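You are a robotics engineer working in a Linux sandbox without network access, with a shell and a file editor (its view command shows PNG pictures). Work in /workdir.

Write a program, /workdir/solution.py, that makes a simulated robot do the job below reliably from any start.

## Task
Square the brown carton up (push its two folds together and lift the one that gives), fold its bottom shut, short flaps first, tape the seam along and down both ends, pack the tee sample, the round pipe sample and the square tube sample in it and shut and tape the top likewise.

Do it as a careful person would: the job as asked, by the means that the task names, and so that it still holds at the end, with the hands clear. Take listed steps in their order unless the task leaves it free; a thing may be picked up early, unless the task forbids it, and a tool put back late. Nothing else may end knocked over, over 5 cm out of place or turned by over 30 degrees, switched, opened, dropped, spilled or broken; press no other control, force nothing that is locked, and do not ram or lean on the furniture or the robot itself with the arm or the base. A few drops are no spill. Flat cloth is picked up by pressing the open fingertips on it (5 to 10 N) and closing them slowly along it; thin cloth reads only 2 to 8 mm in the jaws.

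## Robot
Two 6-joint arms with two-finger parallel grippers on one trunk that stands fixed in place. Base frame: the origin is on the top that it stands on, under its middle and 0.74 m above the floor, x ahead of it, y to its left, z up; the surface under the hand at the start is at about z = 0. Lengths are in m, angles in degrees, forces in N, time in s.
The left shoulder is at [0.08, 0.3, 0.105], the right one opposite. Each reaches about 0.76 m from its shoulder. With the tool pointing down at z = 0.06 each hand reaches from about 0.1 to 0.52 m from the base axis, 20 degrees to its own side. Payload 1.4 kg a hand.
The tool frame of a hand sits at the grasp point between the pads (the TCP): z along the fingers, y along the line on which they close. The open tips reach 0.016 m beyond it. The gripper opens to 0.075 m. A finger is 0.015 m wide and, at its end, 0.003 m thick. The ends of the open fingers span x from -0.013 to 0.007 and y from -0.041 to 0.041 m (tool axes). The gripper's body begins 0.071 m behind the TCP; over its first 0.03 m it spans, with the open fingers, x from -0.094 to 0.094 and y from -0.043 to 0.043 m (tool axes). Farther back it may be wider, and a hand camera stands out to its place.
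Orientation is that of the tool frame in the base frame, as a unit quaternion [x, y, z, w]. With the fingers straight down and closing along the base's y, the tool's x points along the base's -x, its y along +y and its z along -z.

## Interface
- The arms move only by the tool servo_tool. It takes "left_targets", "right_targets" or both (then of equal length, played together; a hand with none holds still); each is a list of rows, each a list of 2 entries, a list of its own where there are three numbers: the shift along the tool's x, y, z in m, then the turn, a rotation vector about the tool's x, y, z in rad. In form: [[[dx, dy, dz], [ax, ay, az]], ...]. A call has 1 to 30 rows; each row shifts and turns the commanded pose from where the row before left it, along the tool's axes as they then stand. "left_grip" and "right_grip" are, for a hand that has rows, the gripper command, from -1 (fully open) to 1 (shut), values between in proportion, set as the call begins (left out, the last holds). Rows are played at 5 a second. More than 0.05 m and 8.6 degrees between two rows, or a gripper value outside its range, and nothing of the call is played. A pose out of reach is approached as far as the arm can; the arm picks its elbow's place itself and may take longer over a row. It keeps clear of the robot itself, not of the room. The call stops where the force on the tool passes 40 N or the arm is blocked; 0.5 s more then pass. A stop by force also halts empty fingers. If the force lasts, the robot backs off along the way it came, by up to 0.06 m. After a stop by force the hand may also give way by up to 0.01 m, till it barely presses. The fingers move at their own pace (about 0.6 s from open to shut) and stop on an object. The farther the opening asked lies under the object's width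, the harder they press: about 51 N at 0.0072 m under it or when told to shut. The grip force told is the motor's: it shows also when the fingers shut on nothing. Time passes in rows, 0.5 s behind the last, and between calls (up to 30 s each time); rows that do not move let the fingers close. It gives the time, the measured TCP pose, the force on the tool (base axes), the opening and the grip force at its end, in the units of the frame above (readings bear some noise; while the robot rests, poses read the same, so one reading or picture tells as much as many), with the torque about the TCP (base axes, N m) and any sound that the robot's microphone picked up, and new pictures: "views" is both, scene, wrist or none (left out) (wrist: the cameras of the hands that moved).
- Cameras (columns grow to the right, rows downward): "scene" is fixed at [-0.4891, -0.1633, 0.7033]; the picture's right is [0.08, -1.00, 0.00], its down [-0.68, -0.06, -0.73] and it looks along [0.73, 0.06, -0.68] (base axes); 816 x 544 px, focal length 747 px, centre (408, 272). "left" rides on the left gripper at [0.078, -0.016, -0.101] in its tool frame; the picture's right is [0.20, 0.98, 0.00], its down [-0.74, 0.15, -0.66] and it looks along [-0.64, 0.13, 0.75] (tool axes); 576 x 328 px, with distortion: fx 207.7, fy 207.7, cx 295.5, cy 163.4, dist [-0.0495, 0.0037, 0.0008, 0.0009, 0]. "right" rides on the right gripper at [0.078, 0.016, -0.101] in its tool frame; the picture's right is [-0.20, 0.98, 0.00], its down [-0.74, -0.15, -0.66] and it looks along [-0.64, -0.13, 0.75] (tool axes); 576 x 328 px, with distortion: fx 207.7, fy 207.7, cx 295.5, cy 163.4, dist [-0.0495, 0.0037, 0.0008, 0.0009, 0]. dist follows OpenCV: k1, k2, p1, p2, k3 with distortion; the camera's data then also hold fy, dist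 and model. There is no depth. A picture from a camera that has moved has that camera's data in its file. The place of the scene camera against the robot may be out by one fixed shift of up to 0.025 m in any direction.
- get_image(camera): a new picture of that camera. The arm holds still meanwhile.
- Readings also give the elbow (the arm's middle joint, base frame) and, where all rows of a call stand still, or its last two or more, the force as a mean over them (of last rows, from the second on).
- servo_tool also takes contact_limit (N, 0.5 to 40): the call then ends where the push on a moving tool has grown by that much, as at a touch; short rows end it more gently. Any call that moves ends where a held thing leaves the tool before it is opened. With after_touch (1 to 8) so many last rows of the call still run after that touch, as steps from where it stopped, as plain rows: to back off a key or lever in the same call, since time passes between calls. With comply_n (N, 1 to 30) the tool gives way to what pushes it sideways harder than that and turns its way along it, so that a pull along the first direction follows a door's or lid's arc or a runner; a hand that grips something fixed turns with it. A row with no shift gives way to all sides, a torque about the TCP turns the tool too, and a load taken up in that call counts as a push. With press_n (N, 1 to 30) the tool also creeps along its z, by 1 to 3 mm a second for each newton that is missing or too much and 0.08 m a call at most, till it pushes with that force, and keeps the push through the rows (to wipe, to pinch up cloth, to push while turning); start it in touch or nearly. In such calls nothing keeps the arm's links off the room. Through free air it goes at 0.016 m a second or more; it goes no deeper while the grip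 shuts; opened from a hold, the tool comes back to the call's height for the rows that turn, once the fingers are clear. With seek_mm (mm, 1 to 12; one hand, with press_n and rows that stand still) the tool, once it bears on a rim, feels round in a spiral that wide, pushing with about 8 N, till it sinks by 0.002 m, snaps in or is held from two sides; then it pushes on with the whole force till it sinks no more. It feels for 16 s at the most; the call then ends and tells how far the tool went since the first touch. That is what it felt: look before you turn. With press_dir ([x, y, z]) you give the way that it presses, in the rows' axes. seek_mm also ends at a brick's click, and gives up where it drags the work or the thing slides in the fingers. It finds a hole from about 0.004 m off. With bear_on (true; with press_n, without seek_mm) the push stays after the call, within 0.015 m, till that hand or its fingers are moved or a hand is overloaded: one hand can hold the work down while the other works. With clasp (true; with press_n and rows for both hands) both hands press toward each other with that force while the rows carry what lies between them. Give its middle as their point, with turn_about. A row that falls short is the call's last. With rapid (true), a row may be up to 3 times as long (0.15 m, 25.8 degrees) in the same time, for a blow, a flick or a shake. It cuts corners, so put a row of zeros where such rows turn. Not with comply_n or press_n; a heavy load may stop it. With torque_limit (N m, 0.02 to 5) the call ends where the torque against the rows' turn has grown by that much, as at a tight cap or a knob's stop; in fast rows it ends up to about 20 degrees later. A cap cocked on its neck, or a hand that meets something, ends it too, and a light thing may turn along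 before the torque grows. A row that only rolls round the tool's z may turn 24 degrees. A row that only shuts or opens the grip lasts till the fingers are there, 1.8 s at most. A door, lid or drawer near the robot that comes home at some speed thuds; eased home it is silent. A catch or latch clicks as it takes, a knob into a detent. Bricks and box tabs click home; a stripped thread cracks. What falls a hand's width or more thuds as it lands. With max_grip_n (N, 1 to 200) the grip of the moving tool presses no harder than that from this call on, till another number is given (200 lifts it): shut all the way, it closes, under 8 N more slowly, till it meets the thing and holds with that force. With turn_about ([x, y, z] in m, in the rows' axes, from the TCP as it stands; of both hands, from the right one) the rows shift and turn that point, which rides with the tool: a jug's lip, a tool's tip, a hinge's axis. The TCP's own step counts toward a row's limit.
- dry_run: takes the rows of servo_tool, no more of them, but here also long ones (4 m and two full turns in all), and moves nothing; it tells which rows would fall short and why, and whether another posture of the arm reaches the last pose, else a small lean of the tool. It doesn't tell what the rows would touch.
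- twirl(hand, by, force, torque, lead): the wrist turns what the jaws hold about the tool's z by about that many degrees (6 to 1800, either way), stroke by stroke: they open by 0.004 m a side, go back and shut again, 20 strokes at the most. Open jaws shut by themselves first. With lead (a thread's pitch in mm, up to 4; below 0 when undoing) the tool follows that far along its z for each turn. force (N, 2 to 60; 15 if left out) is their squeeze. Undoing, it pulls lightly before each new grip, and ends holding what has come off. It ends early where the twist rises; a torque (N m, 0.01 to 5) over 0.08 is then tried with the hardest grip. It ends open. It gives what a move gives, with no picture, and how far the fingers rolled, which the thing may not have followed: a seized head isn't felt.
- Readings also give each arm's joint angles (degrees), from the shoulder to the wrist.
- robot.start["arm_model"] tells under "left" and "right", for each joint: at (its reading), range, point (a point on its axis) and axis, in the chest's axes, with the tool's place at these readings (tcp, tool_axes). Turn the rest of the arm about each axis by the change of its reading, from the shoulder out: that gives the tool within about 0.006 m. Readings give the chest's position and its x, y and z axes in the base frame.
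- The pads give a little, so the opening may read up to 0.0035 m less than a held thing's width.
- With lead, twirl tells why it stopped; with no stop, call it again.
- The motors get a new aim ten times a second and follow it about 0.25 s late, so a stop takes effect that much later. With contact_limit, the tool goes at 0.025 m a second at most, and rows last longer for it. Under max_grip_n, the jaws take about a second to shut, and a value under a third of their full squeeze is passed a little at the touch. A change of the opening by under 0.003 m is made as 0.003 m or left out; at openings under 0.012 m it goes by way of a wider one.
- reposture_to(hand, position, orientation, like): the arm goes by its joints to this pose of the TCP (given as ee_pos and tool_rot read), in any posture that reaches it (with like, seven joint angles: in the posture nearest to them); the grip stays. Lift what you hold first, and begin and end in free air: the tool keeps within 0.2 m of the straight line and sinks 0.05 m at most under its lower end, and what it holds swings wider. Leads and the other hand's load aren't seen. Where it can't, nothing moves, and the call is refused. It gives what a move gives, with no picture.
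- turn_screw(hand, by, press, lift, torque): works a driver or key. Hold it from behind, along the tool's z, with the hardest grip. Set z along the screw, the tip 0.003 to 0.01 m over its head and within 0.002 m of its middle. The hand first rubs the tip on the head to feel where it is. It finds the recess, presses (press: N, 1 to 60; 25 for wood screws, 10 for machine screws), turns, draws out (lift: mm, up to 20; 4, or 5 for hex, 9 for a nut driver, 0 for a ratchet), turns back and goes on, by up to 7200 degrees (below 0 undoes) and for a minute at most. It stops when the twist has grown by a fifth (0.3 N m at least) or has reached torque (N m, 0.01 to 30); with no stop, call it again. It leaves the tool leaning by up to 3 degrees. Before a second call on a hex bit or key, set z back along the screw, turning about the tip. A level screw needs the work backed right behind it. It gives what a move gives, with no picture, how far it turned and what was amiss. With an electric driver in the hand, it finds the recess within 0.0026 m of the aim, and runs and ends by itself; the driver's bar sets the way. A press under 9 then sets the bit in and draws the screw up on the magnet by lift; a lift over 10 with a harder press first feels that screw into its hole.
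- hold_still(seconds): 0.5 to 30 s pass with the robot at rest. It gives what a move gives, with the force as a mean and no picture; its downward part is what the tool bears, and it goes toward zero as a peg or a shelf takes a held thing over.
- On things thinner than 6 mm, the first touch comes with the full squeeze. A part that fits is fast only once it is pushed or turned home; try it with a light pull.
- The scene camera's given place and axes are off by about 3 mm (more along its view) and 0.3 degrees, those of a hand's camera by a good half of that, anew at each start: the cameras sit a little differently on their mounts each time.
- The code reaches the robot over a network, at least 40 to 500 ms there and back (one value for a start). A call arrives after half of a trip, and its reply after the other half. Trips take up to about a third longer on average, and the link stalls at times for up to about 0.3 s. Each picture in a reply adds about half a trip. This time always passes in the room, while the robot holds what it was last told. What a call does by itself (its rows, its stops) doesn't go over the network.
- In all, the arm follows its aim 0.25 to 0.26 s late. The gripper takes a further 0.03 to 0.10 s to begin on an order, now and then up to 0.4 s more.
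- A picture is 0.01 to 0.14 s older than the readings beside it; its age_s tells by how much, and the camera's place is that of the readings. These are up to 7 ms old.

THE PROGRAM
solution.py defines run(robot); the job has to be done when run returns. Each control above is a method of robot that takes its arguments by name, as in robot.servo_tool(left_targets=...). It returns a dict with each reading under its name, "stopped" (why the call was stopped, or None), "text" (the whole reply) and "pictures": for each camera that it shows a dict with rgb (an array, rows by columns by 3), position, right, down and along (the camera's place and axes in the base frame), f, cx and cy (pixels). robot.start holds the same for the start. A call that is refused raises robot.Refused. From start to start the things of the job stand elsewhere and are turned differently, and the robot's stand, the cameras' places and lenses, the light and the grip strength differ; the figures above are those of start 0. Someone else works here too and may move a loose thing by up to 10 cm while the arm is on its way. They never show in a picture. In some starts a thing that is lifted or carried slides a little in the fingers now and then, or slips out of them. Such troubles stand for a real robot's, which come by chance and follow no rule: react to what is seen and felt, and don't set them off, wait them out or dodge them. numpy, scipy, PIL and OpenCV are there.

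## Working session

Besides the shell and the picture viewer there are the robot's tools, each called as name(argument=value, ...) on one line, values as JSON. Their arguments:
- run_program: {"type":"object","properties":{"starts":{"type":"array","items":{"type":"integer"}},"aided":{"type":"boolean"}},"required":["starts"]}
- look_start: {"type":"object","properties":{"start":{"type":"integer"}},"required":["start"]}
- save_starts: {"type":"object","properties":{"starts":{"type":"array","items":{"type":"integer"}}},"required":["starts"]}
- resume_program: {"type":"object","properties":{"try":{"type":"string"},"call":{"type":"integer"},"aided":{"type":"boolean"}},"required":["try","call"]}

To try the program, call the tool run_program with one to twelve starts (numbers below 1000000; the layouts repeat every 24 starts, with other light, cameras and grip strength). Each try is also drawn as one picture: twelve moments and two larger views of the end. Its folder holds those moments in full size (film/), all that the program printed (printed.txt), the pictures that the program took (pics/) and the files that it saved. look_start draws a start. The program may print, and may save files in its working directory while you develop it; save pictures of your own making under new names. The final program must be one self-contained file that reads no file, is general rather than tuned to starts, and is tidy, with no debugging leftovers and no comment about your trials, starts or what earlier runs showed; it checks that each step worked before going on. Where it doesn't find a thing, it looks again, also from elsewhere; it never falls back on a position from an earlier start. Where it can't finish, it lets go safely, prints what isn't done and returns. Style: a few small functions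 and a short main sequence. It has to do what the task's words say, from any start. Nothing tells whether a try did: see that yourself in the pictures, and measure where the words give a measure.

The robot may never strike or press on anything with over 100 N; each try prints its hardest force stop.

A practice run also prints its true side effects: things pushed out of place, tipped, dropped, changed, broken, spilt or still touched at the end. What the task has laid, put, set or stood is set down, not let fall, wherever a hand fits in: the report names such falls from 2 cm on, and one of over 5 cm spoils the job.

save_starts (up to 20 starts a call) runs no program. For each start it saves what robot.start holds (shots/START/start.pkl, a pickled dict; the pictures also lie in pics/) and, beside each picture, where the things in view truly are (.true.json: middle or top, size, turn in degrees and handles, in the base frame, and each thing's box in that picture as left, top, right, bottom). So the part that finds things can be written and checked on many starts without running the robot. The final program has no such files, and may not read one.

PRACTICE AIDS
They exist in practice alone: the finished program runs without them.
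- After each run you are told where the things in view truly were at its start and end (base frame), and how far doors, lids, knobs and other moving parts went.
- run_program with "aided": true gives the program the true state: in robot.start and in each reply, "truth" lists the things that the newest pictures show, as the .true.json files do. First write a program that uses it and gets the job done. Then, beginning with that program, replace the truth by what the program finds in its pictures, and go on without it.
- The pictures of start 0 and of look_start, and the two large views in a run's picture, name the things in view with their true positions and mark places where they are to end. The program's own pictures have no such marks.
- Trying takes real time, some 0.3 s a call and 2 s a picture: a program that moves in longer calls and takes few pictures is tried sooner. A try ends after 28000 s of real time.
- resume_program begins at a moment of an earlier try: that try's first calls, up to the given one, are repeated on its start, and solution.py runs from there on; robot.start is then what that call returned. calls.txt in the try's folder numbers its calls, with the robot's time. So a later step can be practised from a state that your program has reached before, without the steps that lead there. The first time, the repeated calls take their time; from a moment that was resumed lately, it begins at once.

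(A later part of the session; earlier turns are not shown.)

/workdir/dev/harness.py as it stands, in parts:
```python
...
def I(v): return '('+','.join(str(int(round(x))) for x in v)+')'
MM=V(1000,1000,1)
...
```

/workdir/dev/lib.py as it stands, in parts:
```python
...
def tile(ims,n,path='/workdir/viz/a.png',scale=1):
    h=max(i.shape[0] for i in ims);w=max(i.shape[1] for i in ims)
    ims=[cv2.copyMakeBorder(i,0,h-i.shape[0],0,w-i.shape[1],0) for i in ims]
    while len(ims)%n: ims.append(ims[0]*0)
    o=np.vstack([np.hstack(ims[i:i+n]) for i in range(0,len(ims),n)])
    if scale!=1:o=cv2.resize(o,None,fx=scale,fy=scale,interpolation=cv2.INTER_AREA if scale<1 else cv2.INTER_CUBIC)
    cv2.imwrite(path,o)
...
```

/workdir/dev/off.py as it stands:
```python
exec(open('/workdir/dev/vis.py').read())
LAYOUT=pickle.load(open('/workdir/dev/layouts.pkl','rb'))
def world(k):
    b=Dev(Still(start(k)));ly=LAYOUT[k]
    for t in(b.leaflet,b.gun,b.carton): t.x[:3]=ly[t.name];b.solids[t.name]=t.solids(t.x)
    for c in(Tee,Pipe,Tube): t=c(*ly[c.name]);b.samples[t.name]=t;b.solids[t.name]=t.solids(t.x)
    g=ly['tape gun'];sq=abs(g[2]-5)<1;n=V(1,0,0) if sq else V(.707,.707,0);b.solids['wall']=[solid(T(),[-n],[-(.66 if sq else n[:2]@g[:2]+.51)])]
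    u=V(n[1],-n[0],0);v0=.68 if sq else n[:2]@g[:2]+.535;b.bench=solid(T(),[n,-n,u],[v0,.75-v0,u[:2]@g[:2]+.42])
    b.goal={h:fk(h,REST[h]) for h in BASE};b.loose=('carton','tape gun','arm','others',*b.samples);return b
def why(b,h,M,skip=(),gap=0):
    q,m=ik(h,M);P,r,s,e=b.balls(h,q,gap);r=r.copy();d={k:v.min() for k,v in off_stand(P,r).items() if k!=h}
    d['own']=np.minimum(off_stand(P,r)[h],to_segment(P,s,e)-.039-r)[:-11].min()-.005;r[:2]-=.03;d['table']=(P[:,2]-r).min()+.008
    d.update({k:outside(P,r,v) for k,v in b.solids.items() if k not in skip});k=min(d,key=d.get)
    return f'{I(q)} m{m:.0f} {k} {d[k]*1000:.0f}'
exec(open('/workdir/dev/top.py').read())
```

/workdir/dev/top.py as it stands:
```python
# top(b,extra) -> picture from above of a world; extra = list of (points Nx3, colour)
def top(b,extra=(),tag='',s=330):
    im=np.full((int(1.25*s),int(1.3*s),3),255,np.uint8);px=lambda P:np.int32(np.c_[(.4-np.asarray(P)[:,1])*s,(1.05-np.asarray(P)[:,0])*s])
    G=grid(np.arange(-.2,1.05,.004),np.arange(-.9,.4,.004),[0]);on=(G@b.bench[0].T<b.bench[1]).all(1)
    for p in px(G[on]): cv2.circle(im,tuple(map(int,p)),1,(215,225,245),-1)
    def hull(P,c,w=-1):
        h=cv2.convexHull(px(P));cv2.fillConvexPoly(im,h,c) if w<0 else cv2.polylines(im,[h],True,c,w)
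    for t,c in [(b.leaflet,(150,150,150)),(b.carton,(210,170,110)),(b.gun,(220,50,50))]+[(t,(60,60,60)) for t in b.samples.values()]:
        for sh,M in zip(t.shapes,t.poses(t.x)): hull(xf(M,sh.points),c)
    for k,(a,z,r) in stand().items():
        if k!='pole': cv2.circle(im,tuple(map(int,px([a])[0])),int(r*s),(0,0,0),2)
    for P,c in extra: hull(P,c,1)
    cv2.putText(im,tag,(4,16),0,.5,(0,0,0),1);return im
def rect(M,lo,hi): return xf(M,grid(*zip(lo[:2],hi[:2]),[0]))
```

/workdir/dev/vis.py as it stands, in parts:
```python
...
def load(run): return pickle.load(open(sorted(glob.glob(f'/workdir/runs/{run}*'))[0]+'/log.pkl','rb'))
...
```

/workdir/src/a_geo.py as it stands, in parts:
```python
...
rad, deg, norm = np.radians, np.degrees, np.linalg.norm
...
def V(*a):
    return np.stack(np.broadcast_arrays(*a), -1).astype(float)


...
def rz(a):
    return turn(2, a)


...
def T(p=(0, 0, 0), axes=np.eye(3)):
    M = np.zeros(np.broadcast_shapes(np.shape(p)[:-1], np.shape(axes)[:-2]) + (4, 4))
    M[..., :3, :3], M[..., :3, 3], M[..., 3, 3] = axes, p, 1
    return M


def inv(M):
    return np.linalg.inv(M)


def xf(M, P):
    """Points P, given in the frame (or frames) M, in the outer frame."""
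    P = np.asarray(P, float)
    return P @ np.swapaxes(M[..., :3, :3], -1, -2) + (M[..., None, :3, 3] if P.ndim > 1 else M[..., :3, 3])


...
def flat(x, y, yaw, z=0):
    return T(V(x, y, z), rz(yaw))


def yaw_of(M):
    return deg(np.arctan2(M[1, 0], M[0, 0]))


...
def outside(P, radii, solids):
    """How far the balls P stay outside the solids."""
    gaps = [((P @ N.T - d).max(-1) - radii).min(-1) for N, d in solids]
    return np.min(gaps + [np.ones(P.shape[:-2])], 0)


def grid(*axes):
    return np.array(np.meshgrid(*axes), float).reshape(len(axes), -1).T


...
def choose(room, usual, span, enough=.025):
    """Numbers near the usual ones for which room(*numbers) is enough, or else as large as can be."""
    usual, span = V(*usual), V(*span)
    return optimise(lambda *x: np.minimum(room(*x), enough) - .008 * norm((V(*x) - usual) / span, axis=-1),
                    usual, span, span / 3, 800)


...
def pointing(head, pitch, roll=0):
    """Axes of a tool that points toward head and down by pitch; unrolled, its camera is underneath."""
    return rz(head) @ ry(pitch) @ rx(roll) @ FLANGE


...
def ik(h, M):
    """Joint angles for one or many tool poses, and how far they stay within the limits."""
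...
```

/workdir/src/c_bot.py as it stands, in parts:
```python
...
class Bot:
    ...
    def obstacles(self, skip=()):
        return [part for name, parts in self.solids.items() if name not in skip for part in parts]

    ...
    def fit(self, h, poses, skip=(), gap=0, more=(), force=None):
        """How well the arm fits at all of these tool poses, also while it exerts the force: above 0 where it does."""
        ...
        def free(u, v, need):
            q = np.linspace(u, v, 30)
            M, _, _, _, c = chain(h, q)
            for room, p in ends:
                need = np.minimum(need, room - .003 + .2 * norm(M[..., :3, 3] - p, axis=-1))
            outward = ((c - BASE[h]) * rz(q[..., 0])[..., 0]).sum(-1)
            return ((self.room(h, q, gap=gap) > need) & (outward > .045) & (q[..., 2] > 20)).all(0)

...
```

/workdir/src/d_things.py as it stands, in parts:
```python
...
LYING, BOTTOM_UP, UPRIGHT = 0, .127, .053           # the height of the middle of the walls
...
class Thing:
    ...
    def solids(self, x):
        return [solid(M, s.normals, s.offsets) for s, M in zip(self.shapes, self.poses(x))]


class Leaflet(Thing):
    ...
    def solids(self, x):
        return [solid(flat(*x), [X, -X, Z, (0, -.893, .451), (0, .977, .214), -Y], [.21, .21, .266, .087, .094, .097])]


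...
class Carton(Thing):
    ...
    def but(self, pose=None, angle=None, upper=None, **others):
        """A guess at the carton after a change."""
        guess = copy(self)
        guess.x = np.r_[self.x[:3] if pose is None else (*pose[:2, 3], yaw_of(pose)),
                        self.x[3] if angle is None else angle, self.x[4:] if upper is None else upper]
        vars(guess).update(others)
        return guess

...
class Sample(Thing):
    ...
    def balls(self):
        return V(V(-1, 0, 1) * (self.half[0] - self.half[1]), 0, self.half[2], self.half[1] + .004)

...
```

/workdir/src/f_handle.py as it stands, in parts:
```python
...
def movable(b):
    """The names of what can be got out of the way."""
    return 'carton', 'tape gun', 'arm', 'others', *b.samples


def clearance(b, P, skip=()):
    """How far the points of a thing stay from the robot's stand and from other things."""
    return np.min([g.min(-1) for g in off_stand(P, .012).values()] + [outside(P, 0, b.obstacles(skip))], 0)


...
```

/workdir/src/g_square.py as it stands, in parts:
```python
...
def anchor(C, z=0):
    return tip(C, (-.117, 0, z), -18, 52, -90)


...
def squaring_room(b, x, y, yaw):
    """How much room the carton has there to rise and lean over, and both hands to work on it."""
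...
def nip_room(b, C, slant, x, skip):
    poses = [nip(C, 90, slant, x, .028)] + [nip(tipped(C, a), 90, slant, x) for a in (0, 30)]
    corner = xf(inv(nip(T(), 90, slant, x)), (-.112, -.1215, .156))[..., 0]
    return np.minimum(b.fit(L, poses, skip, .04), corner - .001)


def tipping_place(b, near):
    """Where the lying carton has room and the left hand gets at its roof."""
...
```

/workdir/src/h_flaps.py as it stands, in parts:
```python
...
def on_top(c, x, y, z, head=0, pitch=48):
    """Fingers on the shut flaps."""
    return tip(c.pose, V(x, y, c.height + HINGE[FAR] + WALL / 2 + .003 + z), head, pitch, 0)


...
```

```bash
cd /workdir && cat > dev/t4.py <<'E'
exec(open('/workdir/dev/off.py').read())
b=world(12)
def hand(h,Ms,gap=0):
    P,r,_,_=b.balls(h,ik(h,np.array(Ms))[0],gap);return np.c_[P.reshape(-1,3),np.tile(r,len(Ms))]
def pts(M,x,y,z): P=xf(M,grid(x,y,z));return np.c_[P,0*P[:,0]]
def parts(C,P,S):
    St=S@T((.017,.005,0),rz(-3));c=[b.carton.but(St,90,height=H) for H in(BOTTOM_UP,UPRIGHT)]
    return dict(flat=pts(C,np.linspace(-.22,.26,9),[.126],[0]),anchor=hand(L,[anchor(C)]),tip=pts(P,np.linspace(-.114,.114,5),[.126],[0]),
      stn=pts(St,np.linspace(-.114,.114,5),[.079],[0]),swing=pts(S,np.linspace(-.114,.114,5),[.15],[.13]),
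      aside1=hand(L,[on_top(c[0],-.035,.06,0,-48,40)]),aside2=hand(L,[on_top(c[1],-.035,.06,0,-48,40)]),aside2b=hand(L,[on_top(c[1],-.035,.06,0,-35,50)]))
Z0=parts(flat(.25,-.17,-55),flat(.312,-.255,-97),flat(.31,-.2,-50));body=b.leaflet.solids(np.zeros(3))
def clear(B,x,y,yaw): return outside(xf(inv(flat(x,y,yaw)),B[:,:3]),B[:,3],body)
print(list(Z0))
for k in sorted(LAYOUT):
    ly=LAYOUT[k]['leaflet'];o=f'{k:2} '+I([clear(B,*ly)*1000 for B in Z0.values()])
    A=np.vstack([v for n,v in Z0.items() if n!='aside2'])
    def room(a,t): return clear(A,ly[0]+.042*np.cos(rad(a)),ly[1]+.042*np.sin(rad(a)),ly[2]+t)
    a,t=choose(room,(ly[2]+90,0),(60,22),.1);x=(ly[0]+.042*np.cos(rad(a)),ly[1]+.042*np.sin(rad(a)),ly[2]+t)
    print(f'{o:40}',I((a-ly[2]-90,t)),I([clear(B,*x)*1000 for B in Z0.values()]))
E
python3 dev/t4.py
```

```text
['flat', 'anchor', 'tip', 'stn', 'swing', 'aside1', 'aside2', 'aside2b']
 0 (-5,33,12,42,40,31,-3,34)             (-2,-3) (45,75,45,83,78,68,35,72)
 1 (51,74,10,62,50,56,22,61)             (7,9) (60,81,60,93,86,77,43,80)
 2 (-49,-5,25,25,23,13,-20,13)           (-1,-22) (29,55,29,38,31,35,2,41)
 3 (1,37,12,44,43,33,0,36)               (0,-2) (48,78,48,86,80,71,37,74)
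 4 (-4,33,12,42,40,31,-3,34)             (-1,-3) (45,75,45,83,78,68,35,72)
 5 (1,37,12,44,43,33,0,36)               (-1,-2) (48,78,48,86,80,71,37,75)
 6 (-1,38,39,57,53,40,10,45)             (-4,-7) (57,86,57,95,88,79,45,83)
 7 (-4,33,13,43,41,31,-2,34)             (-1,-3) (46,76,46,84,78,69,35,73)
 8 (-4,33,13,43,41,31,-2,34)             (-1,-3) (46,76,46,84,78,69,35,73)
 9 (-22,20,43,48,44,35,1,35)             (-7,-12) (54,83,54,92,86,76,43,80)
10 (-84,144,-62,-73,-45,93,60,69)        (19,22) (-54,85,-53,-31,-25,45,29,53)
11 (-77,162,-51,-66,-38,109,76,81)       (19,22) (-58,100,-49,-31,-23,57,45,66)
12 (18,54,41,68,63,53,20,56)             (-1,-4) (75,102,75,112,104,95,61,98)
13 (-44,0,36,32,30,20,-13,19)            (-10,-15) (34,65,34,71,67,58,24,62)
14 (-7,51,-45,-8,-8,22,-11,29)           (13,16) (20,45,20,53,50,41,7,44)
15 (5,29,17,33,31,22,-12,23)             (-5,-6) (57,78,57,90,83,74,40,77)
16 (-40,-14,-22,-3,0,-10,-43,-8)         (-4,-6) (4,39,4,42,41,32,-2,36)
17 (87,111,75,118,109,100,67,105)        (0,0) (129,148,117,160,147,138,104,142)
18 (0,36,11,44,42,33,-1,36)              (0,-2) (47,77,47,85,79,70,37,74)
19 (-74,-46,-64,-48,-44,-37,-53,-49)     (40,-8) (-33,-4,-33,-26,-29,-24,-57,-18)
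20 (-59,-14,30,21,20,11,-23,9)           (0,-22) (21,50,21,43,38,34,1,40)
22 (-76,148,-85,-65,-26,85,52,55)        (19,22) (-23,161,-18,-14,2,113,79,109)
23 (-55,-18,-6,-46,-45,-42,-66,-35)      (1,3) (-12,17,-7,-5,-8,-3,-36,3)
```

```bash
cd /workdir && cat > dev/t5.py <<'E'
exec(open('/workdir/dev/off.py').read())
b=world(12)
def hand(h,Ms,gap=0):
    P,r,_,_=b.balls(h,ik(h,np.array(Ms))[0],gap);return np.c_[P.reshape(-1,3),np.tile(r,len(Ms))]
def pts(M,x,y,z): P=xf(M,grid(x,y,z));return np.c_[P,0*P[:,0]]
def parts(C,P,S):
    St=S@T((.017,.005,0),rz(-3));c=[b.carton.but(St,90,height=H) for H in(BOTTOM_UP,UPRIGHT)]
    return dict(flat=pts(C,np.linspace(-.22,.26,9),[.126],[0]),anchor=hand(L,[anchor(C)]),tip=pts(P,np.linspace(-.114,.114,5),[.126],[0]),
      stn=pts(St,np.linspace(-.114,.114,5),[.079],[0]),swing=pts(S,np.linspace(-.114,.114,5),[.15],[.13]),
      aside1=hand(L,[on_top(c[0],-.035,.06,0,-48,40)]),aside2=hand(L,[on_top(c[1],-.035,.06,0,-48,40)]),aside2b=hand(L,[on_top(c[1],-.035,.06,0,-35,50)]))
Z0=parts(flat(.25,-.17,-55),flat(.312,-.255,-97),flat(.31,-.2,-50));body=b.leaflet.solids(np.zeros(3))
def clear(B,M): return outside(xf(inv(M),B[:,:3]),B[:,3],body)
A=np.vstack([v for n,v in Z0.items() if n!='aside2'])
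def edge(M,up,pitch,off=0): return M@Leaflet.parts[0]@T(V(-.2,0,up),pointing(0,pitch))@T(Z*-off)
FOOT=grid(np.linspace(-.21,.21,9),(-.096,0,.096),[.002])
for k in sorted(LAYOUT):
    b=world(k);H=b.leaflet.pose
    def terms(x,y,t,up,pitch):
        M=H@flat(x,y,t);free=xf(inv(Leaflet.parts[0])@edge(T(),up,pitch),grid(np.linspace(-.094,.094,7),[0],[-.068]))
        return [clear(A,M),b.fit(L,[edge(H,up,pitch),edge(H,up,pitch,.04),edge(M,up,pitch),edge(M,up,pitch,.04)],('leaflet','arm','carton'),.03)+.015,
            np.maximum(-.21-free[...,0],free[...,2]-.297).min(-1)+.025,outside(xf(M,FOOT),0,b.obstacles(['leaflet','carton']))+.02]
    best=[choose(lambda *x:np.min(terms(*x),0),(0,0,0,*g),(.35,.15,35,*s),.03) for g,s in(((.287,45),(.001,45)),((.12,15),(.09,15)))]
    for x in best: print(k,I(x*(1000,1000,1,1000,1)),I(V(*terms(*x))*1000),end='   ')
    print()
E
python3 dev/t5.py
```

```text
0 (50,34,0,287,27) (31,34,74,31)   0 (-6,33,-1,210,22) (32,30,50,65)   
1 (-4,3,1,287,0) (13,-20,83,22)   1 (1,15,7,117,15) (31,43,57,34)   
2 (63,48,-5,287,35) (11,10,71,57)   2 (140,18,-8,105,16) (16,10,54,44)   
3 (60,55,6,287,24) (34,32,71,36)   3 (9,31,-2,208,22) (36,31,49,74)   
4 (66,38,0,287,28) (31,30,75,46)   4 (-16,39,0,210,22) (33,30,51,71)   
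5 (89,31,1,287,26) (37,31,73,30)   5 (15,27,-2,210,21) (33,30,50,52)   
6 (97,12,-4,287,8) (29,21,78,67)   6 (20,32,-1,210,30) (34,28,43,53)   
7 (21,51,4,287,28) (34,31,74,42)   7 (-13,35,0,210,22) (32,30,50,55)   
8 (12,33,-2,287,27) (34,30,73,60)   8 (102,29,-7,210,22) (33,30,51,44)   
9 (148,-10,-6,287,12) (28,26,75,25)   9 (32,19,-10,169,23) (30,31,41,31)   
10 (243,-144,7,287,6) (18,29,79,18)   10 (-328,-35,33,88,17) (33,35,53,33)   
11 (176,-150,12,287,2) (20,27,81,18)   11 (167,-150,10,117,14) (18,38,58,18)   
12 (54,26,5,287,43) (37,33,65,34)   12 (16,10,-2,124,16) (36,30,54,56)   
13 (195,-16,-8,287,31) (25,24,73,27)   13 (133,9,-14,100,29) (36,29,30,33)   
14 (6,63,12,287,1) (32,30,82,47)   14 (-58,49,12,129,18) (32,30,50,67)   
15 (4,24,-4,287,44) (38,30,64,53)   15 (14,19,-2,113,16) (33,40,55,45)   
16 (116,55,-1,287,6) (28,28,79,32)   16 (103,57,-3,141,17) (31,31,52,37)   
17 (-13,2,2,287,0) (82,-11,83,25)   17 (6,-6,0,121,16) (69,40,55,30)   
18 (10,46,4,287,25) (36,30,72,47)   18 (4,34,-1,207,22) (36,30,48,54)   
19 (118,116,4,287,7) (27,28,79,38)   19 (57,120,2,136,20) (32,33,46,41)   
20 (130,53,-7,287,42) (38,30,65,32)   20 (110,29,-16,132,15) (26,25,57,49)   
22 (-6,-12,1,287,0) (-87,-364,83,62)   22 (3,17,2,30,30) (-66,-92,27,41)   
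23 (19,30,-1,287,33) (-35,-36,72,64)   23 (117,125,14,189,30) (26,17,32,18)   
```

```bash
cd /workdir && cat > dev/t6.py <<'E'
exec(open('/workdir/dev/off.py').read())
b=world(12)
x=choose(lambda *x:squaring_room(b,*x),(.25,-.17,-55),(.1,.2,45),.015);print(I(x*MM),squaring_room(b,*x))
P=tipping_place(b,flat(.31,-.2,-50));print(I(P[:2,3]*1000),yaw_of(P))
del b.solids['leaflet']
for x in[(.25,-.17,-55),(.235,-.17,-55),(.22,-.17,-55),(.24,-.16,-62),(.24,-.17,-65),(.25,-.19,-62),(.25,-.17,-70),(.27,-.2,-70),(.22,-.14,-55),(.23,-.14,-62)]: print(x,round(float(squaring_room(b,*x)),3))
for x in[(.312,-.255,-97),(.3,-.25,-97),(.29,-.24,-97),(.3,-.25,-90),(.3,-.26,-85),(.29,-.23,-100),(.3,-.28,-80)]:
    C=flat(*x);g=choose(lambda *g:nip_room(b,C,*g,movable(b)),(58,-.04),(20,.06),.02);print(x,g,nip_room(b,C,*g,movable(b)),clearance(b,xf(C,grid(np.linspace(-.114,.114,7),(-.126,.126),(0,.08,.16))),movable(b)))
for r in('073','072','068','067'):
    try: print(r,{k:(v['n'],I(v['carton'][2]['x'][:4]*(1000,1000,1,1))) for k,v in load(r+'_start12')['marks'].items()})
    except Exception as e: print(r,e)
E
python3 dev/t6.py
```

```text
(251,-173,-54) 0.014997805878807276
(358,-270) -80.93826559160397
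(0.25, -0.17, -55) 0.009
(0.235, -0.17, -55) 0.006
(0.22, -0.17, -55) -0.006
(0.24, -0.16, -62) -0.021
(0.24, -0.17, -65) -0.016
(0.25, -0.19, -62) 0.009
(0.25, -0.17, -70) -0.001
(0.27, -0.2, -70) 0.027
(0.22, -0.14, -55) -0.024
(0.23, -0.14, -62) -0.041
(0.312, -0.255, -97) [63.7456 -0.0355] 0.01982313487932414 0.0416391526156793
(0.3, -0.25, -97) [67.4769 -0.025 ] 0.01886656070543514 0.029156573398654264
(0.29, -0.24, -97) [71.1802 -0.0091] 0.018474469026766582 0.018677146564589752
(0.3, -0.25, -90) [76.9853  0.0189] 0.014346706598044087 0.037629839047256794
(0.3, -0.26, -85) [78.      0.0001] 0.00801047652551349 0.04110002020539552
(0.29, -0.23, -100) [69.82   -0.0117] 0.01990728218707536 0.011498894425458258
(0.3, -0.28, -80) [78.     -0.0306] -0.0008993961945255244 0.03794870728422338
073 {'slid': (191, '(312,-255,-98,93)'), 'stood': (220, '(298,-189,-50,92)'), 'end': (253, '(272,-230,-21,113)')}
072 {'slid': (195, '(302,-226,-90,82)'), 'stood': (226, '(322,-221,-96,64)'), 'end': (251, '(321,-220,-96,63)')}
068 {'survey': (31, '(188,-142,-73,3)'), 'clear': (61, '(188,-142,-73,3)'), 'square': (174, '(267,-182,-66,92)'), 'stood': (192, '(238,-130,-53,75)'), 'station': (243, '(295,-183,-51,71)'), 'end': (243, '(295,-183,-51,71)')}
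067 {'survey': (27, '(187,-142,-73,2)'), 'clear': (56, '(187,-142,-73,2)'), 'end': (222, '(261,-186,-64,43)')}
```

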